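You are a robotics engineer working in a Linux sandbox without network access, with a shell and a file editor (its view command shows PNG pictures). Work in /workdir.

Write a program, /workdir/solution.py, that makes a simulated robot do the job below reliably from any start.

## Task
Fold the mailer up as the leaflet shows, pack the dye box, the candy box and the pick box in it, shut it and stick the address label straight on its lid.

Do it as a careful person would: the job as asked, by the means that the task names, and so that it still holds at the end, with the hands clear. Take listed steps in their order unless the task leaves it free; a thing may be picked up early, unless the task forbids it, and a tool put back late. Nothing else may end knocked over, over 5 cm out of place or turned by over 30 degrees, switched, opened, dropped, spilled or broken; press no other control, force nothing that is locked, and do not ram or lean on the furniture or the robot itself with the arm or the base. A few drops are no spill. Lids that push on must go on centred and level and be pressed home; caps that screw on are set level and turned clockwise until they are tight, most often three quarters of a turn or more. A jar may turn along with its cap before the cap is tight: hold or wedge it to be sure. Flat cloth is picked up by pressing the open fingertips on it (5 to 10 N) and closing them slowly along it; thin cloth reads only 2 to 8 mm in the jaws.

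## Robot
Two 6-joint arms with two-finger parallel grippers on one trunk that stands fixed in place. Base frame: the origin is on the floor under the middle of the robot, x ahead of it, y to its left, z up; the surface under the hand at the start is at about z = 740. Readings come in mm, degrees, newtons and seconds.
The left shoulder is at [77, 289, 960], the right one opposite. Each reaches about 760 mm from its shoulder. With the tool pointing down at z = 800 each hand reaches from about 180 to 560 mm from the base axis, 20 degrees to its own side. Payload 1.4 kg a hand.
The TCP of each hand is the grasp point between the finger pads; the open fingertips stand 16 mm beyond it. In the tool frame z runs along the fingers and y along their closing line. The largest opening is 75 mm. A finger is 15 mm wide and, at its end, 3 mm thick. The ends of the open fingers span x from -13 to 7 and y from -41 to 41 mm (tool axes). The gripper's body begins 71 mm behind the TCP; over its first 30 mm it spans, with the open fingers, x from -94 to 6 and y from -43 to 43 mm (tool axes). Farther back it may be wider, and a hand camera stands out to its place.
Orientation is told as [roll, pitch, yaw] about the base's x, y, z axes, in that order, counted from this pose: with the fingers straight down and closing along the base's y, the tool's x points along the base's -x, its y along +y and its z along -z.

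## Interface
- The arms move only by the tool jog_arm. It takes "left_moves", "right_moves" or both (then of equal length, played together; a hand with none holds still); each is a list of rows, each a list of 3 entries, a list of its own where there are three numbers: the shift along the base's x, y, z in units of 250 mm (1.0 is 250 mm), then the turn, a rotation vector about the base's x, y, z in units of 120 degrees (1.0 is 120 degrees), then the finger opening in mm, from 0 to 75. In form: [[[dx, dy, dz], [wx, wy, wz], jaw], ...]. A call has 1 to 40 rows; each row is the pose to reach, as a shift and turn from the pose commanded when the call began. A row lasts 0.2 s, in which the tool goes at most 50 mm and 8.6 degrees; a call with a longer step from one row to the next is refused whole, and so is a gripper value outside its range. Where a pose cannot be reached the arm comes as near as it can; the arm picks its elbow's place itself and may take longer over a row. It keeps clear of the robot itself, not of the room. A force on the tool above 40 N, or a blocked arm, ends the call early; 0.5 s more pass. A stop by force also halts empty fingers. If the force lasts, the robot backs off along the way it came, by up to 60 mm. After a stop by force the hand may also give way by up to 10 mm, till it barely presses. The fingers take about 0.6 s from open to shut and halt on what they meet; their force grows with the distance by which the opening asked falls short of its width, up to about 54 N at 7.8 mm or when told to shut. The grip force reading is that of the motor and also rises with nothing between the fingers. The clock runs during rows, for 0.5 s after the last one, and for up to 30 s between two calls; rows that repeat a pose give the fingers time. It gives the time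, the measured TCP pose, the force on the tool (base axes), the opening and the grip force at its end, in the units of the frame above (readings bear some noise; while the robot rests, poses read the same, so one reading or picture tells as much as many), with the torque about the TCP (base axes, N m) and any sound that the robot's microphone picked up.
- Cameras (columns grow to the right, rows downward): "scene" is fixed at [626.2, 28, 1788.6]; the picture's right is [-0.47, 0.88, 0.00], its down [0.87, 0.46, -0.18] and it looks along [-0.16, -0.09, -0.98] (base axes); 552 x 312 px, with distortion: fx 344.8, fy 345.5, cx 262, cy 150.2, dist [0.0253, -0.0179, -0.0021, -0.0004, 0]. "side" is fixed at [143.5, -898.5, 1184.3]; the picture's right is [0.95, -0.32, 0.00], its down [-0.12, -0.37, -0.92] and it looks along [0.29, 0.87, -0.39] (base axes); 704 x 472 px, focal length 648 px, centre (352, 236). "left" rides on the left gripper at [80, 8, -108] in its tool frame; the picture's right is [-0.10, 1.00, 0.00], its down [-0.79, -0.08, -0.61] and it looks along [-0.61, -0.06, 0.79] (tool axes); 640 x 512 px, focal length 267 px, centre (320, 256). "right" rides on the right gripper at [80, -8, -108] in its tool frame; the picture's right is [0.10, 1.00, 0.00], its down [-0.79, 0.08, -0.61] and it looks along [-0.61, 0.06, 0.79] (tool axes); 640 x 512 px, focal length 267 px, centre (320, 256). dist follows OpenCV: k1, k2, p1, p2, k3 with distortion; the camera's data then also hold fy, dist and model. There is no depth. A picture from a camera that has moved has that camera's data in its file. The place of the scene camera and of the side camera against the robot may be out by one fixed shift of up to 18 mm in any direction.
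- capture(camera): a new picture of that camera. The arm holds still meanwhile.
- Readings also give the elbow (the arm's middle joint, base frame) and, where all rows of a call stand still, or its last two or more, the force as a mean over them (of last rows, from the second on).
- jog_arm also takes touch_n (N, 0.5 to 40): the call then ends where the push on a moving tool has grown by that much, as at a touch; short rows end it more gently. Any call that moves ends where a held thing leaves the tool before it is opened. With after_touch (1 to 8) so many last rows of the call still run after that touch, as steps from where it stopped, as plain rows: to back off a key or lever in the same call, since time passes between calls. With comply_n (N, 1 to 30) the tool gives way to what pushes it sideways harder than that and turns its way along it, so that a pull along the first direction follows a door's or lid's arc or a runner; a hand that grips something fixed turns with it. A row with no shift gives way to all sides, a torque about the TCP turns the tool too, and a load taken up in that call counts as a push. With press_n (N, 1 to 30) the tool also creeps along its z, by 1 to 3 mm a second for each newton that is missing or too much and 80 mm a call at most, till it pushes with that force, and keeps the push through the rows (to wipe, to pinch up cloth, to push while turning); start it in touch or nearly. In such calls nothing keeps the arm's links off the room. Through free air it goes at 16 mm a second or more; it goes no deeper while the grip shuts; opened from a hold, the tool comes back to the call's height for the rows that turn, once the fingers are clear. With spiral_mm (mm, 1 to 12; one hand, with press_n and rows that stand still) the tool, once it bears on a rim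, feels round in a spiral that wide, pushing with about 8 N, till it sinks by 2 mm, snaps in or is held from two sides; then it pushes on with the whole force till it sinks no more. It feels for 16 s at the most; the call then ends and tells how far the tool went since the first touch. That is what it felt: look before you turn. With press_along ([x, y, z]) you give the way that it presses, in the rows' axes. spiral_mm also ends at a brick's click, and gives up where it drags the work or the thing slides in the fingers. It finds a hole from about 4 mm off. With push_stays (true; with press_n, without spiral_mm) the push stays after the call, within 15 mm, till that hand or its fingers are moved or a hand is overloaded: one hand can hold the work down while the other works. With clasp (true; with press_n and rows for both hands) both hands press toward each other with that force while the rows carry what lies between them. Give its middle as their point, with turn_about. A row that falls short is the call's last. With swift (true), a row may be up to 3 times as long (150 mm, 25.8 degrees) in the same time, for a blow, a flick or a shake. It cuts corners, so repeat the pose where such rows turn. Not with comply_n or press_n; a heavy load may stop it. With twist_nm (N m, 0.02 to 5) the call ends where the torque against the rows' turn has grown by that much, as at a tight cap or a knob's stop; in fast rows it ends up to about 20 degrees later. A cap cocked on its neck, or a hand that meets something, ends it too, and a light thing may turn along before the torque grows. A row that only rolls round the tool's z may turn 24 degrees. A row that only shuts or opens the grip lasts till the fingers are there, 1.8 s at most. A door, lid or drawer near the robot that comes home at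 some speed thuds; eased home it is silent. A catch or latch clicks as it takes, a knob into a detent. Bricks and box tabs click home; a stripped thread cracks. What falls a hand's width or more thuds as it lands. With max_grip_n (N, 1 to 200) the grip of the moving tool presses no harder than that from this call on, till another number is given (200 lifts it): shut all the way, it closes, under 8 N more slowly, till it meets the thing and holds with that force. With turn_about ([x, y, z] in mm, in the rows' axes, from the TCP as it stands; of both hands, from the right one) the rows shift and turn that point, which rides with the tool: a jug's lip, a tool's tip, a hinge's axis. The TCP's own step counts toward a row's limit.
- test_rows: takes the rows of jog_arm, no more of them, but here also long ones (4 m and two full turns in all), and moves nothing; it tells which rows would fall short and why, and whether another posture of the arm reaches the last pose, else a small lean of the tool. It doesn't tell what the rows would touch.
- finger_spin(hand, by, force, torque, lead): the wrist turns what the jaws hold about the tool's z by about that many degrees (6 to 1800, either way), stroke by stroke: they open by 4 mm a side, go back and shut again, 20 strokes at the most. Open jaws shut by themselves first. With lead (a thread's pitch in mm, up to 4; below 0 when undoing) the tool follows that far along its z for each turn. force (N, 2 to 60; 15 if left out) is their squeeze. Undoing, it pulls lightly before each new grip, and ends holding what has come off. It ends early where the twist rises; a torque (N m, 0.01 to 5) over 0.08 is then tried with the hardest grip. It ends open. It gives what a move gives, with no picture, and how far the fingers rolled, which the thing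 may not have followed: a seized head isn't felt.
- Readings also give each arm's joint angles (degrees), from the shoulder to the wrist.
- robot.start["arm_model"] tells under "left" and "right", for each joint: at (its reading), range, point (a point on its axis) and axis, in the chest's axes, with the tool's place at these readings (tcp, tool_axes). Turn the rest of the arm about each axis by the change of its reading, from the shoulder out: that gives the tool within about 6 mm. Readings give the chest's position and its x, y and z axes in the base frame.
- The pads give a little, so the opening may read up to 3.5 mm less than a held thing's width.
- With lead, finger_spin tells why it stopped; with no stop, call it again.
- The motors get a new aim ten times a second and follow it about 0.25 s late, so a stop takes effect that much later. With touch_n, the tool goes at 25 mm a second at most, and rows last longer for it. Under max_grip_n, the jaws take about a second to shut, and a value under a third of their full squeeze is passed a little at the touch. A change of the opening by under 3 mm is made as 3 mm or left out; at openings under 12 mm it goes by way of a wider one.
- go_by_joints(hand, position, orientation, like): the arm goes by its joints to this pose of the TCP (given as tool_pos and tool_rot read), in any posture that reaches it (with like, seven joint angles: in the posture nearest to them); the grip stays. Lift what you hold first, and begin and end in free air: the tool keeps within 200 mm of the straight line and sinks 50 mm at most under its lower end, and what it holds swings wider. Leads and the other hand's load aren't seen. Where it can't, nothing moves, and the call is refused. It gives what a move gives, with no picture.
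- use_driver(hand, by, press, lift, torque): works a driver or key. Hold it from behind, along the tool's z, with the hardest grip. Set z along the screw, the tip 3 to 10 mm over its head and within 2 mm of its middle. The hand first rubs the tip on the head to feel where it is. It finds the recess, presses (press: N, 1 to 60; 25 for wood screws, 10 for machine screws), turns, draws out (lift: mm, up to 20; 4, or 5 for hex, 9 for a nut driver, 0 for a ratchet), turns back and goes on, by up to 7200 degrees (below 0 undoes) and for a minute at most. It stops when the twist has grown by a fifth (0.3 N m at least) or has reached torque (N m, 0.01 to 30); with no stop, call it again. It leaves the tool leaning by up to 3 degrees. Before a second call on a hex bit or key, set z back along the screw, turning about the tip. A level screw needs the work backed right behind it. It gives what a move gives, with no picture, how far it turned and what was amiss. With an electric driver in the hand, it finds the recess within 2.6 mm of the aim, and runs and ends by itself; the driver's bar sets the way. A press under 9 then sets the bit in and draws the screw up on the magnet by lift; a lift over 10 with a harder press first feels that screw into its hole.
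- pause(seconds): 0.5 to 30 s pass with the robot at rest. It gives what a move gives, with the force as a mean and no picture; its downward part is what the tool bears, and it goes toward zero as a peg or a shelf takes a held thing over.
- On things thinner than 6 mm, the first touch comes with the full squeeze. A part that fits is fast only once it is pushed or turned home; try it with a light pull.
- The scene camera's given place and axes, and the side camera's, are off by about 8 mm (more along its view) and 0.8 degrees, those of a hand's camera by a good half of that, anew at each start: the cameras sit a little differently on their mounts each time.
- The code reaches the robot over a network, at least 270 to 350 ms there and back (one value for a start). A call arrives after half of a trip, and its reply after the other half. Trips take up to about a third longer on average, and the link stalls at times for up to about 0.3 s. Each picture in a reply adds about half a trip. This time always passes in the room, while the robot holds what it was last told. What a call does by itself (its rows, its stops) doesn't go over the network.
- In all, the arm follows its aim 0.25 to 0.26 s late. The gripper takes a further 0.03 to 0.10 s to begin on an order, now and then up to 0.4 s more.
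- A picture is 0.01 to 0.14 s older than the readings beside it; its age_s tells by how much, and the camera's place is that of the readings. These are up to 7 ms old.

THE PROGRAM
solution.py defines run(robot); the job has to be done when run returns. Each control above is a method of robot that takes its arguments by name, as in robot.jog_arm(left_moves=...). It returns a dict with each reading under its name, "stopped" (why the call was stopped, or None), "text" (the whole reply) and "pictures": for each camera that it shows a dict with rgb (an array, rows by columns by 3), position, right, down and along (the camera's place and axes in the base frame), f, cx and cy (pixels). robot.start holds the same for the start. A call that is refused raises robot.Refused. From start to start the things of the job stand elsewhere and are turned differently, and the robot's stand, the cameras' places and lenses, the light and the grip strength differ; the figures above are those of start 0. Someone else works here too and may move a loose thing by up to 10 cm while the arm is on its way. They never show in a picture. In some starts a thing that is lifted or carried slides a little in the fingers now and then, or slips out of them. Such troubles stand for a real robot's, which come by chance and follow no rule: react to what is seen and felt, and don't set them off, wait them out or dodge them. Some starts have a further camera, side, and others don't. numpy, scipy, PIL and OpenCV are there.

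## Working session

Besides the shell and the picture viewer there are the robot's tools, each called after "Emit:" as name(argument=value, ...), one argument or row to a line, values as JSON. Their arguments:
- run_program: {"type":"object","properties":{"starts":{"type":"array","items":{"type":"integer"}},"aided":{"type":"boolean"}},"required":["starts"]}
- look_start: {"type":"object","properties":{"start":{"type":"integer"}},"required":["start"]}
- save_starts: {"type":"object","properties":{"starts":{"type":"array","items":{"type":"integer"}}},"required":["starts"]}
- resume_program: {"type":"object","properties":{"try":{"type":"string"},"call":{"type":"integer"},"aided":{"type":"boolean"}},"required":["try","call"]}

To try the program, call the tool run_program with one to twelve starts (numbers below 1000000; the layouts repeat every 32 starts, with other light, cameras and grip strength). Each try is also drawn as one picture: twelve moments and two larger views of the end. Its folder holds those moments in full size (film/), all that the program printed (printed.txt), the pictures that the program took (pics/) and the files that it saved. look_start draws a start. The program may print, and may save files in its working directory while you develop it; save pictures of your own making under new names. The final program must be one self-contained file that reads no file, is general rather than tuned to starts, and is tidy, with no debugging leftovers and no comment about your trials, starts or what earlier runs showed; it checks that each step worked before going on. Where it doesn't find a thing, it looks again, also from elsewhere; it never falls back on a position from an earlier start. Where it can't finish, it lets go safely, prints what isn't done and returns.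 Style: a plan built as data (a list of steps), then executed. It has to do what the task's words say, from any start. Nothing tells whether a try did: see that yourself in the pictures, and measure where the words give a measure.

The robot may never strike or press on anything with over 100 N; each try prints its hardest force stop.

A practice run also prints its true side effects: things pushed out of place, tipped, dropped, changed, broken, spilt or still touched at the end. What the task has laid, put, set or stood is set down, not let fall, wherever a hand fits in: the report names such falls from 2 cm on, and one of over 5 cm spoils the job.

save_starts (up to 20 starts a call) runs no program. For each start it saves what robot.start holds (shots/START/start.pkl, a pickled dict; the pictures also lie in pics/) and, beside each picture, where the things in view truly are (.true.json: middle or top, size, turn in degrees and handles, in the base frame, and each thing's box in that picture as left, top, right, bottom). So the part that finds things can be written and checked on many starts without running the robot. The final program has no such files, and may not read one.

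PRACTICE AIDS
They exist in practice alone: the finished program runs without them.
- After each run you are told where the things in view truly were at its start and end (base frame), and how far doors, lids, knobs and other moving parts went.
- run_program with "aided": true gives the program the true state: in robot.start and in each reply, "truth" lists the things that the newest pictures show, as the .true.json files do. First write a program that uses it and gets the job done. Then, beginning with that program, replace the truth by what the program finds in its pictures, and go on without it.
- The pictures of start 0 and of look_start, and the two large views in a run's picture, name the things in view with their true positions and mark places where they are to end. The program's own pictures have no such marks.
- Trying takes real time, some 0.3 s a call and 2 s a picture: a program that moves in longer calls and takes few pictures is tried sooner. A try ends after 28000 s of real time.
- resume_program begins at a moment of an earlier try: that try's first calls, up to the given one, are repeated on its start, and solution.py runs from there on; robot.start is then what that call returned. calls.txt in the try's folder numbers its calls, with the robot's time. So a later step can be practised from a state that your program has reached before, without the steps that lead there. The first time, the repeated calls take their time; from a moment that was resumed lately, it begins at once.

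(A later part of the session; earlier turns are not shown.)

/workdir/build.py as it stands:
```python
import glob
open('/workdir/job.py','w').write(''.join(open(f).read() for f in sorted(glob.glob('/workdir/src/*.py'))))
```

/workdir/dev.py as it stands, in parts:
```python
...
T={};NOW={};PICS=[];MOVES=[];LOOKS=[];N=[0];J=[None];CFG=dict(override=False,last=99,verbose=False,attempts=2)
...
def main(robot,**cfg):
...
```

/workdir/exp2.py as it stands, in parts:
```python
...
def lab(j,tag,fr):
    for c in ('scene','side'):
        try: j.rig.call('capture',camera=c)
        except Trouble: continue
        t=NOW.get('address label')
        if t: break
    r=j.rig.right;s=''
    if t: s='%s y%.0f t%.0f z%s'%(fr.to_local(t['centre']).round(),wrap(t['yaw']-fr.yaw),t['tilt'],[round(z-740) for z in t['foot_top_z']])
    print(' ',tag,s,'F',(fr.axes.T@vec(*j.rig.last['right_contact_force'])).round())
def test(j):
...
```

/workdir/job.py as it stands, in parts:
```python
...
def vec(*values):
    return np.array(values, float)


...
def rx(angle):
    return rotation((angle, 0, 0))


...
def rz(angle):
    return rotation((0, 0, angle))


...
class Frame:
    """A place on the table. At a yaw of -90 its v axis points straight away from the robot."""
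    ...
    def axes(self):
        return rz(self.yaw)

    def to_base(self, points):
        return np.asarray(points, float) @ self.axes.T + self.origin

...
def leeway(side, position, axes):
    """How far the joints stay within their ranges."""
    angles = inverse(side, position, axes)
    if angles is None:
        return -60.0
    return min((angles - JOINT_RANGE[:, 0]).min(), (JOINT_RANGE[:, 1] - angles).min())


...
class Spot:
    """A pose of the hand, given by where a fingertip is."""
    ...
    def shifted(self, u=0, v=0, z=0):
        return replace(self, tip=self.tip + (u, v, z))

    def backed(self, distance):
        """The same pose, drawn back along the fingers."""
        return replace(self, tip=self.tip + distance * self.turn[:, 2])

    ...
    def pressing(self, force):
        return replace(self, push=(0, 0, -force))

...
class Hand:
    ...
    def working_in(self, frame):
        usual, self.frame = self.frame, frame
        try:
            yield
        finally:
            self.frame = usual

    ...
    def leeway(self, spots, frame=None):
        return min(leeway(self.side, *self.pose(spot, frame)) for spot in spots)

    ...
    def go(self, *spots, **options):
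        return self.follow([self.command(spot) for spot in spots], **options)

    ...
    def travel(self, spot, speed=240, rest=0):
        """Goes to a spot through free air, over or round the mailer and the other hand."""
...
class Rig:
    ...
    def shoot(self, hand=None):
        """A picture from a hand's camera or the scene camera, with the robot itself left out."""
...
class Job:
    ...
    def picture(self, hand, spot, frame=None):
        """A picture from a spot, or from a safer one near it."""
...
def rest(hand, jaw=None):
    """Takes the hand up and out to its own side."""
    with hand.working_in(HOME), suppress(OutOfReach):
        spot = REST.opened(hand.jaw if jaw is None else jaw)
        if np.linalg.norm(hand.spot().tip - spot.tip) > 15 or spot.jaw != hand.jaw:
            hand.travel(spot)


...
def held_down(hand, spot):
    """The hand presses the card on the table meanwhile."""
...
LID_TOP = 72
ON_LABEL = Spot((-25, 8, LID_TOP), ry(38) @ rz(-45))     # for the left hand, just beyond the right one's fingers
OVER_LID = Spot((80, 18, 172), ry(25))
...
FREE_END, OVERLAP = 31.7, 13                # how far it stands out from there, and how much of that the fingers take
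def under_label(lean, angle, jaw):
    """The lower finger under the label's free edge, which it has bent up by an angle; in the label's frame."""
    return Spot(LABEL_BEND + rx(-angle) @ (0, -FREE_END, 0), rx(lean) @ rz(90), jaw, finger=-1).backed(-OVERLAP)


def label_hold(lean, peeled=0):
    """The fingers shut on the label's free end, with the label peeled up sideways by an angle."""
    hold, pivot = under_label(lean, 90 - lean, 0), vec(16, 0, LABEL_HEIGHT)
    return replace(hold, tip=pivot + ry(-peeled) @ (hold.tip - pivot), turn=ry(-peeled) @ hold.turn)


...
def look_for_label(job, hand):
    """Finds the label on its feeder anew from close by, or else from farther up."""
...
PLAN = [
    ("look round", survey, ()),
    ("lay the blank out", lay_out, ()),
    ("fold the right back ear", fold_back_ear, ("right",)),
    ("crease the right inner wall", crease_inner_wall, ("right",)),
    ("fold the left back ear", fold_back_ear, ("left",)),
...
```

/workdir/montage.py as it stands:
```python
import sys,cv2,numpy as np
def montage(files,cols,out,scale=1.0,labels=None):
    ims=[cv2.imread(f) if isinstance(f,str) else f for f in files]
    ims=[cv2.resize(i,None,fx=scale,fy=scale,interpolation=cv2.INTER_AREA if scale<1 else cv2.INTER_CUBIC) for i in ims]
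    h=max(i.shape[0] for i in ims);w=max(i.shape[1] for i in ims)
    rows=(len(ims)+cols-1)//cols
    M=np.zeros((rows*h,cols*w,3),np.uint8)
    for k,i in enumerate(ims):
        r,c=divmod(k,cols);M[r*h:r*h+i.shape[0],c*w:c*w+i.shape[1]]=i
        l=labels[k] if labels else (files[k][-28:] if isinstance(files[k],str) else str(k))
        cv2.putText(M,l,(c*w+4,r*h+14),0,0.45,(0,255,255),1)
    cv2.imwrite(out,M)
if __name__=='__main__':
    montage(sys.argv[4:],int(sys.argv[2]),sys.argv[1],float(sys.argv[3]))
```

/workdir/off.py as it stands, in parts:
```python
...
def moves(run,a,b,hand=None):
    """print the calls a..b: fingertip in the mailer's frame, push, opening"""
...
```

```bash
cd /workdir; sed -n 1,129p src/f_survey.py; sed -n 225,272p src/d_view.py
```

```text
# ---------------------------------------------------------------- the job's state, and looking

TOUR = ((-30, 10, 15, 310), (0, 0, 30, 290), (0, 0, 0, 240), (0, 30, 0, 290), (45, 15, 5, 350), (60, 0, 25, 300),
        (90, 0, 0, 240), (90, 45, 0, 290), (125, 22, 12, 320))      # yaw, lean out, lean back, distance
OVERVIEWS = (((300, 240, 0), 28), ((330, -20, 0), 0))               # target in HOME, lean back
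ABOVE = Spot((60, 30, 150), rx(8))
OVER_FRONT = Spot((140, 5, 170), ry(20) @ rz(90))
BEFORE = Spot((60, -110, 170), rx(30))
BESIDE = Spot((175, 10, 255), ry(52) @ rz(90))
ASIDE = Spot((205, 10, 245), ry(42) @ rz(90))
INTO = Spot((10, -58, 150), ry(10) @ rz(90))


def facing(hand, place):
    """A frame at a place whose v axis points away from the hand's shoulder."""
    return Frame(place.x, place.y, math.degrees(math.atan2(place.y - 300 * hand.side, place.x - 60)) - 90)


class Job:
    """The robot and all that it knows of the table."""

    def __init__(self, robot):
        self.mailer = Mailer()
        self.rig = Rig(robot, self.mailer)
        self.boxes, self.packed, self.label, self.table = {}, [], None, None
        self.folded = None      # the folded mailer, at the place where it is to be packed
        self.keeper = None      # the hand that keeps the back wall up

    def picture(self, hand, spot, frame=None):
        """A picture from a spot, or from a safer one near it."""
        obstacles = self.rig.obstacles(hand)
        with hand.working_in(frame or self.mailer):
            shift = min(corners((0, 30, 60), (0, -30, 30, 60), (0, -20, 30)),
                        key=lambda shift: hand.risk(hand.pose(spot.shifted(*shift)), spot.jaw, obstacles) + np.abs(shift).sum() / 2)
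            with suppress(OutOfReach):
                hand.travel(spot.shifted(*shift), rest=2)
        return self.rig.shoot(hand)

    def picture_of(self, hand, place, height, distance):
        """A picture of something on the table, from as steeply above as the hand gets."""
        frame = Frame(place.x, place.y, np.clip(facing(hand, place).yaw, -130, -50))
        obstacles = self.rig.obstacles(hand)

        def cost(spot, farther):
            return hand.risk(hand.pose(spot, frame), 75, obstacles) / 100 - min(hand.leeway([spot], frame), 12) - spot.turn[2, 2] + farther / 40

        spot, _ = min(((looking_at((0, 0, height), rx(back), distance + farther).opened(75), farther)
                       for back in (-10, 0, 12, 24, 36, 48) for farther in (0, 80)), key=lambda choice: cost(*choice))
        return self.picture(hand, spot, frame)

    def look(self, hand, spot, spans=None, frame=None):
        """Finds the mailer's place anew, and the angles of the creases in spans (least and most for each)."""
        views = []
        for shift, back, least in (((0, 0, 0), 0, 0.6), ((20, -50, 45), 10, 0.45), ((50, 10, 90), 0, 0.33)):
            views.append(self.picture(hand, replace(spot.shifted(*shift), turn=rx(back) @ spot.turn), frame))
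            if self.recognise(views, spans, least) or len(views) > 1 and self.recognise(views[-1:], spans, 0.65):
                return
        raise Trouble("the mailer is not to be found")

    def recognise(self, views, spans, least):
        """Takes the mailer as the pictures show it, if they show at least this share of its outline. Tells whether they do."""
        seen, share = locate(views, self.mailer, spans or {})
        if share < 0.4:
            seen, share = max((seen, share), locate(views, self.mailer, spans or {}, far=True), key=lambda result: result[1])
        if share > least:
            self.mailer.put(seen)
            self.mailer.angles = seen.angles
        return share > least

    def angle(self, crease):
        return self.mailer.angles[crease]


def rest(hand, jaw=None):
    """Takes the hand up and out to its own side."""
    with hand.working_in(HOME), suppress(OutOfReach):
        spot = REST.opened(hand.jaw if jaw is None else jaw)
        if np.linalg.norm(hand.spot().tip - spot.tip) > 15 or spot.jaw != hand.jaw:
            hand.travel(spot)


def table_chart(job):
    return Chart((TRUNK - 20, 850), (job.mailer.y - 480, job.mailer.y + 480))


def look_about(job, x):
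    """Pictures of the table on both sides of the mailer, so far ahead of the robot."""
    views = []
    for hand in job.rig.hands:
        views += [job.picture_of(hand, Frame(x, job.mailer.y + y * hand.side), 0, 300) for y in (200, 350)]
        rest(hand)
    return views


def survey(job):
    """Finds the blank, calibrates the arms on it from all round, and finds the other things."""
    rig, views = job.rig, []
    for hand in rig.hands:
        rest(hand, 75)
        views += [job.picture(hand, looking_at(target, rx(back), 370).opened(75), HOME) for target, back in OVERVIEWS]
        rest(hand)
    middle = find_blank(views + [rig.shoot()])[0].to_base((0, 50, 0))
    centre = Frame(np.clip(middle[0], 370, 470), np.clip(middle[1], -120, 60))
    for hand in rig.hands:
        spots = [looking_at((50, 0, 0), rx(back) @ ry(out) @ rz(yaw), distance).opened(75) for yaw, out, back, distance in TOUR]
        views += [job.picture(hand, spot, centre) for spot in spots if hand.leeway([spot], centre) > 1]
        rest(hand)
    blank, score = find_blank(views)
    if score < 0.5:
        raise Trouble("the blank is not to be found")
    rig.calibrate(views, blank)
    job.mailer.put(blank)
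    for hand in rig.hands:
        own = [view for view in views if view.side == hand.side]
        hand.wood = wood_colour(own, blank)
        for view in own:
            view.wood = hand.wood
    chart = table_chart(job)
    for x in (550, 300, None):
        job.boxes, job.label = {name: find_box(views, name, chart) for name in BOXES}, find_label(views, chart)
        if job.label and all(job.boxes.values()):
            break
        if not x:
            raise Trouble("the boxes and the label are not all to be found")
        views += look_about(job, x)
    job.table = Table(views, blank, job.boxes, job.label)
    rig.clutter = job.table.clutter()
        for polygon in polygons:
            cv2.fillPoly(mask, [(self.index(polygon) * 8).astype(np.int32)], 1, shift=3)
        return mask

    def merge(self, views, evidence, height=0):
        """The mean of some evidence over the pictures, with steep views counting most."""
        total, weights = 0, 1e-3
        for view in views:
            slant = np.hypot(self.x - view.position[0], self.y - view.position[1]) / (view.position[2] - TABLE - height)
            weight = self.lay(view, view.open * np.where(view.rgb[..., 0] > 250, 0.1, 1).astype(np.float32), height)
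            weight /= (1 + slant ** 2) ** 2
            total, weights = total + weight * self.lay(view, evidence(view).astype(np.float32), height), weights + weight
        return (total / weights).astype(np.float32)

    def match(self, layers, yaws):
        """The best place for a pattern, and the mean of each layer's evidence there.

        A layer is (evidence, weight, polygons, polygons to leave out).
        """
        radius = self.cell * (2 + max(np.hypot(*polygon.T[:2]).max() for layer in layers for polygon in layer[2]) // self.cell)
        stencil, pad = Chart((-radius, radius + 1), (-radius, radius + 1), self.cell), int(radius / self.cell)
        found = []
        for yaw in yaws:
            turn, means = rz(yaw).T, []
            for evidence, _, polygons, holes in layers:
                shape = stencil.draw([each @ turn for each in polygons]) > stencil.draw([each @ turn for each in holes])
                means.append(cv2.matchTemplate(np.pad(evidence, pad), (shape / shape.sum()).astype(np.float32), cv2.TM_CCORR))
            _, score, _, cell = cv2.minMaxLoc(sum(layer[1] * mean for layer, mean in zip(layers, means)))
            found.append((score, Frame(*(self.corner + vec(*cell) * self.cell), yaw), vec(*[mean[cell[::-1]] for mean in means])))
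        return max(found, key=lambda each: each[0])[1:]


def find_blank(views):
    """The flat blank, wherever it lies, and how well it fits (1 at best)."""
    chart, polygons = Chart(cell=8.0), [panel.outline for panel in PANELS.values()]
    card = chart.merge(views, lambda view: view.card)
    border = [polygon + (*(30 * polar(angle)), 0) for polygon in polygons for angle in range(0, 360, 90)]
    place, (inside, outside) = chart.match([(card, 1, polygons, []), (card, -0.6, border, polygons)], range(-180, 180, 5))
    return Mailer(place.x, place.y, place.yaw), inside - 0.6 * outside


def align(view, blank):
    """Fits a camera that may be several degrees off to the flat blank. Returns its change and that one's information."""
    worth, polygons = view.card_worth(), blank.polygons()
    rough = climb(lambda turn: view.moved(vec(0, 0, 0, *turn)).cover(polygons, worth), (0, 0, 0), (2, 2, 2), 2)[0]
    (fitted,), _, information, (count, _) = fit([view.moved(vec(0, 0, 0, *rough))], blank, (15, 15, 15, 5, 5, 5),
                                           reaches=(18, 10, 6, 4, 2.5, 2))
    return fitted, information[:6, :6], count
```

```bash
cd /workdir; grep -n -i -B1 -A14 "def take_label\|def peel" ops9.py ops8.py ops7.py 2>/dev/null | cut -c1-220 | head -70; ls old | head -30; cat > t.py <<'E'
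from off import *
moves('138_start121',253,301)
E
python3 t.py | cut -c1-190
```

```text
job_132.py
src_134
src_135
src_136
src_138
254 490 travel:412  l tip [ 78.3  29.  151.6] jaw 0.0 push [ 1. -1. -1.] F [-6.  3. -1.]  
256 492 travel:412  l tip [102.   83.8 113.1] jaw 30.0 push [ 0. -3. -3.] F [-5.  3. -0.]  
257 494 take_back_ear:1690  l tip [105.3  78.4  76.1] jaw 30.0 push [-3.  3. -8.] F [-1.  1.  1.]  
258 495 take_back_ear:1691  l tip [101.6  85.   34.7] jaw 30.0 push [-1.  0. -5.] F [-0. -1.  2.]  
259 497 pinch:480  l tip [100.1  84.8  34.3] jaw 2.0 push [-1.  0. -5.] F [-1.  0.  2.]  
260 501 travel:412  r tip [ 36.4 -78.4  93.1] jaw 0.0 push [-4.  4. -6.] F [-0.  0.  2.]  
261 502 held_down:1646  r tip [ 33.8 -77.4  15.9] jaw 0.0 push [-0. -1.  5.] F [ 1. -0.  2.]  
262 505 settle:471  r tip [ 35.3 -78.2   3.5] jaw 0.0 push [ 2. -3. -7.] F [-4. -3. 18.]  
263 506 settle:471  r tip [ 35.9 -79.6   1.4] jaw 0.0 push [ -1.   1. -17.] F [-4. -4. 29.]  
264 507 settle:471  r tip [ 36.4 -80.3  -0.1] jaw 0.0 push [ -1.   1. -16.] F [-8. -6. 29.]  
265 508 settle:471  r tip [ 36.9 -80.   -0.8] jaw 0.0 push [ -2.   2. -20.] F [-8. -6. 35.]  
266 514 crease_front_wall:1704  l tip [101.3   8.1 136. ] jaw 2.0 push [0. 0. 0.] F [-1.  3. -4.] r tip [ 34.1 -74.6   4.2] jaw 0.0 push [0. 0. 0.] F [-6. -2. 16.]  stopped in row 26 (right 
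268 516 nudge:421  l tip [101.6   8.  137.1] jaw 2.0 push [ 1. -5.  6.] F [ 1.  2. -6.]  
269 518 grip:418  l tip [102.1   8.1 136.5] jaw 30.0 push [ 1. -5.  7.] F [ 0. -1. -1.] r tip [ 34.  -73.4   4.2] jaw 0.0 push [ 1. -2.  3.] F [-3. -2. 12.]  
270 520 nudge:421  l tip [ 99.5 -24.4 166.9] jaw 30.0 push [ 2. -2.  3.] F [ 2. -2. -1.]  
271 521 anchor:505   
272 523 travel:412  l tip [399.  -52.1 198.7] jaw 30.0 push [-1. -5.  3.] F [-4.  0. -2.]  
273 524 nudge:421  l tip [399.5 -59.4 200. ] jaw 30.0 push [-1. -1.  0.] F [-3. -1. -2.] r tip [ 33.8 -72.8   5.4] jaw 0.0 push [ 6. -9. 23.] F [ 1.  1. -0.]  
274 526 grip:418  r tip [ 31.9 -66.6   9.2] jaw 27.8 push [  6. -10.  16.] F [ 2. -0.  4.]  
275 528 nudge:421  r tip [ 63.4 -95.2  64.8] jaw 28.0 push [ 4. -5. 19.] F [ 2.  3. -2.]  
276 529 anchor:505  r tip [ 64.2 -95.3  64.2] jaw 28.0 push [-0. -0.  2.] F [-4. -1.  1.]  
277 532 travel:412  r tip [284.2 -54.6 200.3] jaw 28.0 push [ 0. -2. -1.] F [-4.  1. -1.]  
278 535 travel:412  l tip [ 78.6  30.  148.4] jaw 0.0 push [ 2. -1.  3.] F [-6.  4. -2.] r tip [284.  -57.  200.6] jaw 28.0 push [ 0. -1. -2.] F [-2. -0.  0.]  
280 537 travel:412  l tip [104.   86.  110.5] jaw 30.0 push [-0. -2. -0.] F [-6.  3. -1.]  
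281 538 take_back_ear:1690  l tip [105.6  80.9  73.1] jaw 30.0 push [-2.  2. -4.] F [-2.  1.  1.]  
282 540 take_back_ear:1691  l tip [103.2  85.3  32.3] jaw 30.0 push [-1.  0. -3.] F [-3.  2.  1.]  
283 542 pinch:480  l tip [102.1  84.5  31.3] jaw 2.0 push [ 0. -1. -1.] F [ 7. -2.  4.]  
284 545 travel:412  r tip [ 35.8 -79.5  94.9] jaw 0.0 push [ -7.   7. -15.] F [ 0. -0.  2.]  
285 547 held_down:1646  r tip [ 34.4 -77.3  17.5] jaw 0.0 push [-3.  3. -6.] F [ 0. -0.  2.]  
286 549 settle:471  r tip [ 35.4 -78.9   3.5] jaw 0.0 push [ 2. -3. -8.] F [-2. -1. 19.]  
287 551 settle:471  r tip [ 36.3 -79.6   1.4] jaw 0.0 push [ -1.   0. -17.] F [-7. -5. 28.]  
288 552 settle:471  r tip [ 37.2 -79.8   0.1] jaw 0.0 push [ -2.   1. -17.] F [-7. -5. 29.]  
289 553 settle:471   
290 560 crease_front_wall:1704  l tip [104.  -12.2 143.4] jaw 2.0 push [0. 0. 0.] F [ 0.  3. -3.] r tip [ 34.6 -76.1   5.2] jaw 0.0 push [0. 0. 0.] F [-6. -4. 19.]  stopped in row 29 (right 
292 561 nudge:421  l tip [103.8 -12.1 144.5] jaw 2.0 push [ 1. -7.  7.] F [ 3. -0. -8.]  
293 564 grip:418  l tip [104.5 -12.1 143.5] jaw 30.0 push [ 2. -9.  9.] F [-1. -0. -0.] r tip [ 34.2 -74.9   4.1] jaw 0.0 push [ 3. -4. 11.] F [-2. -2. 10.]  
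294 565 nudge:421  l tip [ 98.7 -41.1 165.4] jaw 30.0 push [ 3. -6.  6.] F [-0. -0. -2.]  
295 566 anchor:505  l tip [ 99.5 -41.9 164.6] jaw 30.0 push [-0.  1. -0.] F [-2.  2. -0.]  
296 569 travel:412  l tip [395.  -49.2 199.3] jaw 30.0 push [-1. -4.  2.] F [-3.  0. -1.]  
297 570 nudge:421  l tip [394.8 -55.9 200.4] jaw 30.0 push [-0. -0. -0.] F [-4. -0. -1.] r tip [ 33.4 -75.1   6.3] jaw 0.0 push [ 7. -9. 23.] F [ 2.  1. -0.]  
298 572 grip:418  r tip [ 32.2 -70.3   9.1] jaw 27.8 push [  7. -11.  19.] F [2. 2. 3.]  
299 573 nudge:421  r tip [ 62.8 -93.6  66.7] jaw 28.0 push [ 5. -7. 21.] F [ 2.  2. -2.]  
300 574 anchor:505   
301 578 travel:412  r tip [286.  -45.5 199. ] jaw 28.0 push [ -12.   67. -468.] F [-2.  0. -2.]  
```

```bash
cd /workdir; cat > exp4.py <<'E'
import dev,job,traceback
from dev import *
from exp2 import lab
Z=2.5
def on(above,jaw=0,back=0,lean=58):
    return Spot((34,-12-back,Z+above),rx(lean)@rz(90),jaw).backed(FREE_END-OVERLAP)
def take(j,V):
    hand=j.rig.right;rest(hand.other);look_for_label(j,hand)
    def spots(lean):
        around=under_label(lean,-16,42)
        return [around.shifted(v=-40,z=80),around.shifted(v=-35),around,label_hold(lean,peeled=20)]
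    lean=max(range(40,76,5),key=lambda lean:min(hand.leeway(spots(lean),j.label),8)-abs(lean-55)/10)
    above,before,around,_=spots(lean);print('lean',lean,'leeways',[int(hand.leeway(spots(l),j.label)) for l in range(40,86,5)])
    with hand.working_in(j.label):
        hand.travel(above);hand.go(before,rest=1);hand.go(around,speed=50,rest=2)
        hand.go(*[under_label(lean,a,42) for a in np.linspace(-16,90-lean,8)],speed=25,rest=1)
        hand.go(*[under_label(lean,90-lean,jaw) for jaw in np.linspace(42,0,10)],rest=5,max_grip_n=200)
        hold=label_hold(lean);out=[]
        for k,sh in enumerate(((-1,2,6),(-3,5,12),(-6,9,19),(-10,13,27),(-15,17,37),(-20,20,50))):
            hand.go(hold.shifted(*sh),speed=15,rest=1);out.append('%s j%.1f'%((j.label.axes.T@vec(*j.rig.last['right_contact_force'])).round().astype(int),hand.opening))
        print('  ',' '.join(out).replace('  ',' '))
        hand.go(hold.shifted(-20,0,90),speed=30,rest=1)
    j.rig.shoot(hand);lab(j,'taken',j.label)
def test(j):
    left,right=j.rig.hands
    fr=Frame(*j.mailer.to_base((0,50,0))[:2]);left.frame=right.frame=fr
    right.travel(on(150),120);right.go(on(55),speed=60,rest=3);lab(j,'over',fr)
    j.picture(left,OVER_LID.shifted(z=-20),fr)
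    right.go(on(8),speed=20,rest=2);right.go(on(1).pressing(2),speed=20,rest=4);lab(j,'down',fr)
    j.picture(left,OVER_LID.shifted(z=-70),fr)
    with held_down(left,ON_LABEL.shifted(z=Z-LID_TOP).pressing(10)):
        lab(j,'held',fr)
        right.go(on(3,10),rest=4);right.go(on(13,10,25),speed=20,rest=2);right.go(on(40,10,45).shifted(35),speed=80)
    rest(right);lab(j,'end',fr)
def run(robot):
    PLAN[1:]=[('take',lambda j:take(j,0),()),('test',test,())]
    dev.main(robot,override=False,attempts=1)
E
sed -i "s/^    print(' ',tag,s,'F'.*/    print(' ',tag,s,end=';')/" exp2.py
cat > solution.py <<'E'
import sys
sys.path.insert(0,'/workdir')
from exp4 import run
E
python3 build.py; python3 -c "import exp4"
```

```text
(no output)
```

Emit:
run_program(
  starts=[74,81,94,95,114,122,103,107,117,73],
  aided=true,
)

```text
start 74: the program ran to its end; ended at 183 s after 98 calls; force stops 0; side effects: none; picture: runs/139_start74/film.png
truly, at the start (base frame, mm): mailer middle [358.0, -62.0, 741.0], turned -99.0 degrees; dye box middle [394.0, 256.0, 748.0], turned -81.0 degrees; mailer inside top [362.0, -63.0, 743.0], turned -99.0 degrees; candy box middle [494.0, 225.0, 748.0], turned 2.0 degrees; pick box middle [413.0, -400.0, 748.0], turned 53.0 degrees; address label middle [598.0, -321.0, 815.0], turned -117.0 degrees; mailer left front ear middle [287.0, 78.0, 741.0], turned to -0.0 degrees (shut 90.0, open 0.0); mailer left wall top middle [387.0, 112.0, 741.0], turned to 0.0 degrees (shut 90.0, open 0.0); mailer left outer wall middle [381.0, 74.0, 741.0], turned to -0.0 degrees (shut 90.0, open 0.0); mailer left inner wall middle [393.0, 149.0, 741.0], turned to 0.0 degrees (shut 90.0, open 0.0); mailer right wall top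 middle [329.0, -237.0, 741.0], turned to 0.0 degrees (shut 90.0, open 0.0); mailer right outer wall middle [335.0, -199.0, 741.0], turned to -0.0 degrees (shut 90.0, open 0.0); mailer right inner wall middle [323.0, -274.0, 741.0], turned to 0.0 degrees (shut 90.0, open 0.0); mailer right front ear middle [246.0, -172.0, 741.0], turned to -0.0 degrees (shut 90.0, open 0.0); mailer right back ear middle [429.0, -202.0, 741.0], turned to 0.0 degrees (shut 90.0, open 0.0); mailer front wall middle [266.0, -47.0, 741.0], turned to 0.0 degrees (shut 90.0, open 0.0)
truly, at the end (base frame, mm): mailer middle [358.0, -50.0, 742.0], turned -100.0 degrees; dye box middle [394.0, 256.0, 748.0], turned -81.0 degrees; mailer inside top [362.0, -51.0, 743.0], turned -100.0 degrees; candy box middle [494.0, 225.0, 748.0], turned 2.0 degrees; pick box middle [413.0, -400.0, 748.0], turned 53.0 degrees; address label middle [406.0, -60.0, 743.0], turned -91.0 degrees; fresh egg middle [318.0, 356.0, 772.0], turned -90.0 degrees; fresh egg middle [390.0, 356.0, 772.0], turned -90.0 degrees; fresh egg middle [318.0, 418.0, 772.0], turned -90.0 degrees; fresh egg middle [390.0, 418.0, 772.0], turned -90.0 degrees; pulp tray middle [354.0, 418.0, 749.0], turned -90.0 degrees; mailer right inner wall middle [321.0, -262.0, 742.0], turned to -0.0 degrees (shut 90.0, open 0.0); fresh egg middle [318.0, 480.0, 772.0], turned -90.0 degrees; fresh egg middle [390.0, 480.0, 772.0], turned -90.0 degrees; mailer right wall top middle [327.0, -224.0, 742.0], turned to 0.0 degrees (shut 90.0, open 0.0); mailer right outer wall middle [334.0, -187.0, 742.0], turned to 0.0 degrees (shut 90.0, open 0.0)
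truly, parts that move: mailer left front ear turns from 90 (shut) to 0 (open) degrees: -0 at the start, -0 to -0 on the way, -0 at the end; mailer left wall top turns from 90 (shut) to 0 (open) degrees: 0 at the start, 0 to 0 on the way, 0 at the end; mailer left outer wall turns from 90 (shut) to 0 (open) degrees: -0 at the start, -0 to 0.1 on the way, 0 at the end; mailer left inner wall turns from 90 (shut) to 0 (open) degrees: 0 at the start, 0 to 0 on the way, 0 at the end; mailer right wall top turns from 90 (shut) to 0 (open) degrees: 0 at the start, 0 to 0 on the way, 0 at the end; mailer right outer wall turns from 90 (shut) to 0 (open) degrees: -0 at the start, -0 to 0.1 on the way, 0 at the end; mailer right inner wall turns from 90 (shut) to 0 (open) degrees: 0 at the start, 0 to 0 on the way, -0 at the end; mailer right front ear turns from 90 (shut) to 0 (open) degrees: -0 at the start, -0 to 0.2 on the way, 0.2 at the end
0:n49 lean 55 leeways [50, 47, 45, 41, 37, 32, 27, 17, 5, -5]
   [ 0 0 -3] j0.3 [-1 2 -6] j0.3 [ 1 0 -3] j0.3 [ 0 0 -3] j0.3 [ 1 1 -2] j0.3 [ 0 1 -3] j0.3
  taken [-27.   8. 170.] y0 t7 z[156, 184];1:n65   over [-2.  6. 61.] y0 t7 z[48, 75];  down [ 1.  8. 12.] y-1 t0 z[3, 21];  held [ 1.  8. 12.] y-1 t0 z[3, 21];Could not test: the right hand does not get to where it is sent
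   n 85 ['test:33', 'go:382', 'follow:431']
FAILED 2 n 96 RuntimeError('step') []
end M 351,-64,-100 d-7,-14,0  real 328

start 81: the program ran to its end; ended at 156 s after 88 calls; force stops 1, the hardest at 40 N; side effects: none; picture: runs/139_start81/film.png
truly, at the start (base frame, mm): mailer middle [417.0, -70.0, 741.0], turned -64.0 degrees; dye box middle [339.0, 260.0, 748.0], turned -129.0 degrees; mailer inside top [421.0, -68.0, 743.0], turned -64.0 degrees; candy box middle [452.0, 275.0, 748.0], turned -16.0 degrees; pick box middle [337.0, -327.0, 748.0], turned -145.0 degrees; address label middle [631.0, -251.0, 815.0], turned -73.0 degrees; mailer left front ear middle [278.0, 2.0, 741.0], turned to -0.0 degrees (shut 90.0, open 0.0); mailer left inner wall middle [322.0, 122.0, 741.0], turned to 0.0 degrees (shut 90.0, open 0.0); mailer left wall top middle [339.0, 88.0, 741.0], turned to 0.0 degrees (shut 90.0, open 0.0); mailer front wall middle [333.0, -112.0, 741.0], turned to 0.0 degrees (shut 90.0, open 0.0); mailer left outer wall middle [356.0, 54.0, 741.0], turned to -0.0 degrees (shut 90.0, open 0.0); mailer right front ear middle [390.0, -224.0, 741.0], turned to -0.0 degrees (shut 90.0, open 0.0); mailer left back ear middle [445.0, 84.0, 741.0], turned to 0.0 degrees (shut 90.0, open 0.0); mailer right outer wall middle [479.0, -194.0, 741.0], turned to -0.0 degrees (shut 90.0, open 0.0); mailer right wall top middle [496.0, -229.0, 741.0], turned to 0.0 degrees (shut 90.0, open 0.0); mailer back wall middle [502.0, -29.0, 741.0], turned to -0.0 degrees (shut 90.0, open 0.0)
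truly, at the end (base frame, mm): mailer middle [387.0, 2.0, 742.0], turned -66.0 degrees; dye box middle [330.0, 284.0, 748.0], turned -153.0 degrees; mailer inside top [391.0, 4.0, 743.0], turned -66.0 degrees; candy box middle [452.0, 275.0, 748.0], turned -16.0 degrees; pick box middle [337.0, -327.0, 748.0], turned -145.0 degrees; address label middle [493.0, -73.0, 819.0], turned -121.0 degrees; fresh egg middle [318.0, 406.0, 772.0], turned -90.0 degrees; fresh egg middle [390.0, 406.0, 772.0], turned -90.0 degrees; fresh egg middle [318.0, 468.0, 772.0], turned -90.0 degrees; fresh egg middle [390.0, 468.0, 772.0], turned -90.0 degrees; pulp tray middle [354.0, 468.0, 749.0], turned -90.0 degrees; mailer left inner wall middle [301.0, 199.0, 742.0], turned to -0.0 degrees (shut 90.0, open 0.0); fresh egg middle [318.0, 530.0, 772.0], turned -90.0 degrees; fresh egg middle [390.0, 530.0, 772.0], turned -90.0 degrees; mailer left wall top middle [316.0, 164.0, 742.0], turned to -0.0 degrees (shut 90.0, open 0.0); mailer right front ear middle [353.0, -151.0, 742.0], turned to 0.1 degrees (shut 90.0, open 0.0)
truly, parts that move: mailer left front ear turns from 90 (shut) to 0 (open) degrees: -0 at the start, -0 to -0 on the way, -0 at the end; mailer left inner wall turns from 90 (shut) to 0 (open) degrees: 0 at the start, 0 to 0 on the way, -0 at the end; mailer left wall top turns from 90 (shut) to 0 (open) degrees: 0 at the start, 0 to 0 on the way, -0 at the end; mailer front wall turns from 90 (shut) to 0 (open) degrees: 0 at the start, 0 to 0 on the way, 0 at the end; mailer left outer wall turns from 90 (shut) to 0 (open) degrees: -0 at the start, -0 to -0 on the way, -0 at the end; mailer right front ear turns from 90 (shut) to 0 (open) degrees: -0 at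 the start, -0 to 0.1 on the way, 0.1 at the end; mailer left back ear turns from 90 (shut) to 0 (open) degrees: 0 at the start, 0 to 0 on the way, 0 at the end; mailer right outer wall turns from 90 (shut) to 0 (open) degrees: -0 at the start, -0 to -0 on the way, -0 at the end
0:n47 lean 45 leeways [8, 7, 6, 5, 5, 4, 4, 5, 3, -6]
   [ 1 7 -6] j0.3 [ 2 8 -8] j0.3 [ 2 8 -9] j0.3 [ 2  6 -15] j0.3 [ 2  4 -18] j0.3 [ 2  6 -19] j0.3
  taken [-19. -41. 117.] y-5 t28 z[88, 146];1:n63   over [23. 10. 88.] y-26 t0 z[78, 98];  down [24. 25. 83.] y-32 t0 z[78, 88];Could not test: the left hand was stopped: stopped in row 3 (left hand): the force on the tool passed its limit at 40 N (the readings are from after the stop); the commanded pose is now the measured one
   n 75 ['test:31', '__enter__:141', 'held_down:1646']
FAILED 2 n 86 RuntimeError('step') []
end M 422,-71,-64 d35,-73,2  real 247

start 94: the program ran to its end; ended at 162 s after 86 calls; force stops 1, the hardest at 40 N; side effects: none; picture: runs/139_start94/film.png
truly, at the start (base frame, mm): mailer middle [432.0, 31.0, 741.0], turned -89.0 degrees; dye box middle [293.0, 299.0, 748.0], turned -114.0 degrees; mailer inside top [436.0, 31.0, 743.0], turned -89.0 degrees; candy box middle [564.0, 330.0, 748.0], turned 77.0 degrees; pick box middle [403.0, -301.0, 748.0], turned -86.0 degrees; address label middle [575.0, -278.0, 815.0], turned -76.0 degrees; mailer left front ear middle [337.0, 155.0, 741.0], turned to -0.0 degrees (shut 90.0, open 0.0); mailer front wall middle [339.0, 28.0, 741.0], turned to 0.0 degrees (shut 90.0, open 0.0); mailer left outer wall middle [429.0, 169.0, 741.0], turned to -0.0 degrees (shut 90.0, open 0.0); mailer right front ear middle [343.0, -98.0, 741.0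], turned to -0.0 degrees (shut 90.0, open 0.0); mailer left wall top middle [428.0, 208.0, 741.0], turned to 0.0 degrees (shut 90.0, open 0.0); mailer left inner wall middle [427.0, 245.0, 741.0], turned to 0.0 degrees (shut 90.0, open 0.0); mailer right wall top middle [436.0, -146.0, 741.0], turned to 0.0 degrees (shut 90.0, open 0.0); mailer right outer wall middle [436.0, -108.0, 741.0], turned to -0.0 degrees (shut 90.0, open 0.0); mailer right inner wall middle [437.0, -184.0, 741.0], turned to 0.0 degrees (shut 90.0, open 0.0); mailer left back ear middle [522.0, 159.0, 741.0], turned to 0.0 degrees (shut 90.0, open 0.0)
truly, at the end (base frame, mm): mailer middle [446.0, 108.0, 742.0], turned -91.0 degrees; dye box middle [293.0, 300.0, 748.0], turned -115.0 degrees; mailer inside top [450.0, 108.0, 743.0], turned -91.0 degrees; candy box middle [564.0, 330.0, 748.0], turned 77.0 degrees; pick box middle [403.0, -301.0, 748.0], turned -86.0 degrees; address label middle [506.0, -9.0, 819.0], turned -128.0 degrees; fresh egg middle [318.0, 456.0, 772.0], turned -90.0 degrees; fresh egg middle [390.0, 456.0, 772.0], turned -90.0 degrees; mailer left front ear middle [355.0, 235.0, 742.0], turned to 0.0 degrees (shut 90.0, open 0.0); mailer left inner wall middle [450.0, 322.0, 742.0], turned to 0.1 degrees (shut 90.0, open 0.0); mailer left wall top middle [449.0, 284.0, 742.0], turned to 0.1 degrees (shut 90.0, open 0.0); mailer left outer wall middle [448.0, 246.0, 742.0], turned to 0.0 degrees (shut 90.0, open 0.0); fresh egg middle [318.0, 518.0, 772.0], turned -90.0 degrees; fresh egg middle [390.0, 518.0, 772.0], turned -90.0 degrees; pulp tray middle [354.0, 518.0, 749.0], turned -90.0 degrees; fresh egg middle [318.0, 580.0, 772.0], turned -90.0 degrees
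truly, parts that move: mailer left front ear turns from 90 (shut) to 0 (open) degrees: -0 at the start, -0 to -0 on the way, 0 at the end; mailer front wall turns from 90 (shut) to 0 (open) degrees: 0 at the start, 0 to 0.2 on the way, 0.2 at the end; mailer left outer wall turns from 90 (shut) to 0 (open) degrees: -0 at the start, -0 to -0 on the way, 0 at the end; mailer right front ear turns from 90 (shut) to 0 (open) degrees: -0 at the start, -0 to 0.3 on the way, 0.3 at the end; mailer left wall top turns from 90 (shut) to 0 (open) degrees: 0 at the start, 0 to 0.1 on the way, 0.1 at the end; mailer left inner wall turns from 90 (shut) to 0 (open) degrees: 0 at the start, 0 to 0.1 on the way, 0.1 at the end; mailer right wall top turns from 90 (shut) to 0 (open) degrees: 0 at the start, -0.1 to 0 on the way, -0.1 at the end; mailer right outer wall turns from 90 (shut) to 0 (open) degrees: -0 at the start, -0 to -0 on the way, -0 at the end
0:n45 lean 55 leeways [12, 10, 9, 8, 7, 6, 6, -2, -13, -23]
   [ 0 1 -5] j0.3 [ 2  8 -10] j0.3 [ 3  5 -12] j0.3 [ 3  7 -14] j0.3 [ 2  4 -15] j0.3 [ 3  5 -18] j0.3
  taken [-10. -33. 111.] y-4 t21 z[87, 134];1:n61   over [40. 23. 88.] y-31 t0 z[78, 99];  down [43. 33. 82.] y-38 t0 z[78, 86];Could not test: the left hand was stopped: stopped in row 3 (left hand): the force on the tool passed its limit at 40 N (the readings are from after the stop); the commanded pose is now the measured one
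   n 73 ['test:31', '__enter__:141', 'held_down:1646']
FAILED 2 n 84 RuntimeError('step') []
end M 427,33,-88 d-19,-75,3  real 313

start 95: the program ran to its end; ended at 177 s after 98 calls; force stops 0; side effects: none; picture: runs/139_start95/film.png
truly, at the start (base frame, mm): mailer middle [339.0, -15.0, 741.0], turned -75.0 degrees; dye box middle [251.0, 311.0, 748.0], turned -152.0 degrees; mailer inside top [343.0, -14.0, 743.0], turned -75.0 degrees; candy box middle [364.0, 309.0, 748.0], turned 137.0 degrees; pick box middle [271.0, -282.0, 748.0], turned 162.0 degrees; address label middle [481.0, -283.0, 815.0], turned -83.0 degrees; mailer left outer wall middle [303.0, 119.0, 741.0], turned to -0.0 degrees (shut 90.0, open 0.0); mailer right outer wall middle [374.0, -149.0, 741.0], turned to -0.0 degrees (shut 90.0, open 0.0); mailer right wall top middle [384.0, -186.0, 741.0], turned to 0.0 degrees (shut 90.0, open 0.0); mailer left wall top middle [294.0, 156.0, 741.0], turned to 0.0 degrees (shut 90.0, open 0.0); mailer right inner wall middle [394.0, -223.0, 741.0], turned to 0.0 degrees (shut 90.0, open 0.0); mailer right front ear middle [282.0, -161.0, 741.0], turned to -0.0 degrees (shut 90.0, open 0.0); mailer left back ear middle [396.0, 131.0, 741.0], turned to 0.0 degrees (shut 90.0, open 0.0); mailer left inner wall middle [284.0, 192.0, 741.0], turned to 0.0 degrees (shut 90.0, open 0.0); mailer left front ear middle [217.0, 83.0, 741.0], turned to -0.0 degrees (shut 90.0, open 0.0); mailer right back ear middle [461.0, -114.0, 741.0], turned to 0.0 degrees (shut 90.0, open 0.0)
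truly, at the end (base frame, mm): mailer middle [331.0, -6.0, 742.0], turned -79.0 degrees; dye box middle [251.0, 311.0, 748.0], turned -152.0 degrees; mailer inside top [335.0, -5.0, 743.0], turned -79.0 degrees; candy box middle [364.0, 309.0, 748.0], turned 137.0 degrees; pick box middle [271.0, -282.0, 748.0], turned 162.0 degrees; address label middle [393.0, -24.0, 744.0], turned -101.0 degrees; fresh egg middle [340.0, 406.0, 772.0], turned -90.0 degrees; fresh egg middle [268.0, 406.0, 772.0], turned -90.0 degrees; fresh egg middle [340.0, 468.0, 772.0], turned -90.0 degrees; label feeder middle [418.0, -228.0, 780.0], turned -110.0 degrees; fresh egg middle [268.0, 468.0, 772.0], turned -90.0 degrees; pulp tray middle [304.0, 468.0, 749.0], turned -90.0 degrees; mailer right inner wall middle [372.0, -216.0, 742.0], turned to 0.0 degrees (shut 90.0, open 0.0); mailer left inner wall middle [290.0, 205.0, 742.0], turned to -0.0 degrees (shut 90.0, open 0.0); fresh egg middle [340.0, 530.0, 772.0], turned -90.0 degrees; mailer right wall top middle [365.0, -179.0, 742.0], turned to -0.2 degrees (shut 90.0, open 0.0)
truly, parts that move: mailer left outer wall turns from 90 (shut) to 0 (open) degrees: -0 at the start, -0 to -0 on the way, 0 at the end; mailer right outer wall turns from 90 (shut) to 0 (open) degrees: -0 at the start, -0.1 to -0 on the way, -0 at the end; mailer right wall top turns from 90 (shut) to 0 (open) degrees: 0 at the start, -0.2 to 0 on the way, -0.2 at the end; mailer left wall top turns from 90 (shut) to 0 (open) degrees: 0 at the start, 0 to 0 on the way, 0 at the end; mailer right inner wall turns from 90 (shut) to 0 (open) degrees: 0 at the start, 0 to 0 on the way, 0 at the end; mailer right front ear turns from 90 (shut) to 0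 (open) degrees: -0 at the start, -0 to -0 on the way, 0 at the end; mailer left back ear turns from 90 (shut) to 0 (open) degrees: 0 at the start, 0 to 0 on the way, 0 at the end; mailer left inner wall turns from 90 (shut) to 0 (open) degrees: 0 at the start, 0 to 0 on the way, -0 at the end
0:n51 lean 55 leeways [20, 18, 14, 10, 7, 0, -16, -32, -44, -55]
   [ 2  7 -10] j0.4 [ 2  8 -12] j0.4 [ 3  7 -14] j0.4 [ 3  6 -16] j0.4 [ 3  2 -15] j0.4 [ 2  5 -19] j0.4
  taken [ -9. -36. 113.] y-4 t25 z[88, 139];1:n67   over [23.  2. 41.] y-6 t39 z[4, 77];  down [24. 11. 13.] y-11 t0 z[3, 24];  held [24. 11. 13.] y-11 t0 z[3, 24];Could not test: the right hand does not get to where it is sent
   n 85 ['test:33', 'go:382', 'follow:431']
FAILED 2 n 96 RuntimeError('step') []
end M 336,-13,-75 d5,-7,4  real 328

start 114: the program ran to its end; ended at 152 s after 87 calls; force stops 1, the hardest at 43 N; side effects: none; picture: runs/139_start114/film.png
truly, at the start (base frame, mm): mailer middle [354.0, -52.0, 741.0], turned -74.0 degrees; dye box middle [370.0, 246.0, 748.0], turned -12.0 degrees; mailer inside top [357.0, -51.0, 743.0], turned -74.0 degrees; candy box middle [491.0, 242.0, 748.0], turned -127.0 degrees; pick box middle [468.0, -352.0, 748.0], turned 160.0 degrees; address label middle [573.0, -320.0, 815.0], turned -86.0 degrees; mailer left front ear middle [230.0, 43.0, 741.0], turned to -0.0 degrees (shut 90.0, open 0.0); mailer left outer wall middle [315.0, 81.0, 741.0], turned to -0.0 degrees (shut 90.0, open 0.0); mailer left wall top middle [305.0, 118.0, 741.0], turned to 0.0 degrees (shut 90.0, open 0.0); mailer left inner wall middle [294.0, 154.0, 741.0], turned to 0.0 degrees (shut 90.0, open 0.0); mailer left back ear middle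 [408.0, 95.0, 741.0], turned to 0.0 degrees (shut 90.0, open 0.0); mailer front wall middle [263.0, -78.0, 741.0], turned to 0.0 degrees (shut 90.0, open 0.0); mailer back wall middle [444.0, -27.0, 741.0], turned to -0.0 degrees (shut 90.0, open 0.0); mailer left lid wing middle [500.0, 112.0, 741.0], turned to 0.0 degrees (shut 90.0, open 0.0); mailer right front ear middle [299.0, -199.0, 741.0], turned to -0.0 degrees (shut 90.0, open 0.0); mailer lid middle [533.0, -1.0, 741.0], turned to -0.0 degrees (shut 90.0, open 0.0)
truly, at the end (base frame, mm): mailer middle [334.0, 65.0, 742.0], turned -76.0 degrees; dye box middle [386.0, 284.0, 748.0], turned 3.0 degrees; mailer inside top [338.0, 66.0, 743.0], turned -76.0 degrees; candy box middle [547.0, 276.0, 748.0], turned -146.0 degrees; pick box middle [468.0, -352.0, 748.0], turned 160.0 degrees; address label middle [425.0, -46.0, 818.0], turned -96.0 degrees; fresh egg middle [318.0, 406.0, 772.0], turned -90.0 degrees; fresh egg middle [390.0, 406.0, 772.0], turned -90.0 degrees; fresh egg middle [318.0, 468.0, 772.0], turned -90.0 degrees; mailer left inner wall middle [282.0, 273.0, 742.0], turned to 0.0 degrees (shut 90.0, open 0.0); fresh egg middle [390.0, 468.0, 772.0], turned -90.0 degrees; mailer left wall top middle [291.0, 236.0, 742.0], turned to 0.0 degrees (shut 90.0, open 0.0); pulp tray middle [354.0, 468.0, 749.0], turned -90.0 degrees; mailer left outer wall middle [301.0, 199.0, 742.0], turned to -0.0 degrees (shut 90.0, open 0.0); mailer left back ear middle [393.0, 210.0, 742.0], turned to 0.0 degrees (shut 90.0, open 0.0); fresh egg middle [318.0, 530.0, 772.0], turned -90.0 degrees
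truly, parts that move: mailer left front ear turns from 90 (shut) to 0 (open) degrees: -0 at the start, -0 to -0 on the way, -0 at the end; mailer left outer wall turns from 90 (shut) to 0 (open) degrees: -0 at the start, -0 to -0 on the way, -0 at the end; mailer left wall top turns from 90 (shut) to 0 (open) degrees: 0 at the start, 0 to 0 on the way, 0 at the end; mailer left inner wall turns from 90 (shut) to 0 (open) degrees: 0 at the start, 0 to 0 on the way, 0 at the end; mailer left back ear turns from 90 (shut) to 0 (open) degrees: 0 at the start, 0 to 0 on the way, 0 at the end; mailer front wall turns from 90 (shut) to 0 (open) degrees: 0 at the start, 0 to 0.1 on the way, 0.1 at the end; mailer back wall turns from 90 (shut) to 0 (open) degrees: -0 at the start, -0.1 to -0 on the way, 0 at the end; mailer left lid wing turns from 90 (shut) to 0 (open) degrees: 0 at the start, 0 to 0 on the way, 0 at the end
0:n51 lean 55 leeways [17, 15, 13, 11, 10, 9, 8, -2, -13, -23]
   [ 3 1 -6] j0.0 [ 3 4 -9] j0.0 [ 2  8 -13] j0.0 [ 2  7 -14] j0.0 [ 3  4 -15] j0.0 [ 2  5 -19] j0.0
  taken [-18. -36. 112.] y-0 t23 z[87, 136];1:n67   over [ 3. 10. 86.] y-3 t0 z[78, 94];Could not test: the right hand was stopped: stopped in row 4 (right hand): the force on the tool passed its limit at 43 N (the readings are from after the stop); the commanded pose is now the measured one
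   n 74 ['test:29', 'go:382', 'follow:431']
FAILED 2 n 85 RuntimeError('step') []
end M 353,-56,-74 d19,-121,2  real 264

start 122: the program ran to its end; ended at 160 s after 89 calls; force stops 0; side effects: none; picture: runs/139_start122/film.png
truly, at the start (base frame, mm): mailer middle [371.0, -60.0, 741.0], turned -111.0 degrees; dye box middle [516.0, 242.0, 748.0], turned -37.0 degrees; mailer inside top [375.0, -61.0, 743.0], turned -111.0 degrees; candy box middle [326.0, 183.0, 748.0], turned 8.0 degrees; pick box middle [283.0, -394.0, 748.0], turned 111.0 degrees; address label middle [616.0, -345.0, 815.0], turned -111.0 degrees; mailer left front ear middle [328.0, 91.0, 741.0], turned to -0.0 degrees (shut 90.0, open 0.0); mailer right wall top middle [309.0, -226.0, 741.0], turned to 0.0 degrees (shut 90.0, open 0.0); mailer right inner wall middle [295.0, -261.0, 741.0], turned to 0.0 degrees (shut 90.0, open 0.0); mailer right outer wall middle [322.0, -190.0, 741.0], turned to -0.0 degrees (shut 90.0, open 0.0); mailer right back ear middle [413.0, -211.0, 741.0], turned to 0.0 degrees (shut 90.0, open 0.0); mailer left outer wall middle [419.0, 70.0, 741.0], turned to -0.0 degrees (shut 90.0, open 0.0); mailer left wall top middle [433.0, 105.0, 741.0], turned to 0.0 degrees (shut 90.0, open 0.0); mailer front wall middle [283.0, -27.0, 741.0], turned to 0.0 degrees (shut 90.0, open 0.0); mailer left inner wall middle [446.0, 141.0, 741.0], turned to 0.0 degrees (shut 90.0, open 0.0); mailer right lid wing middle [504.0, -236.0, 741.0], turned to 0.0 degrees (shut 90.0, open 0.0)
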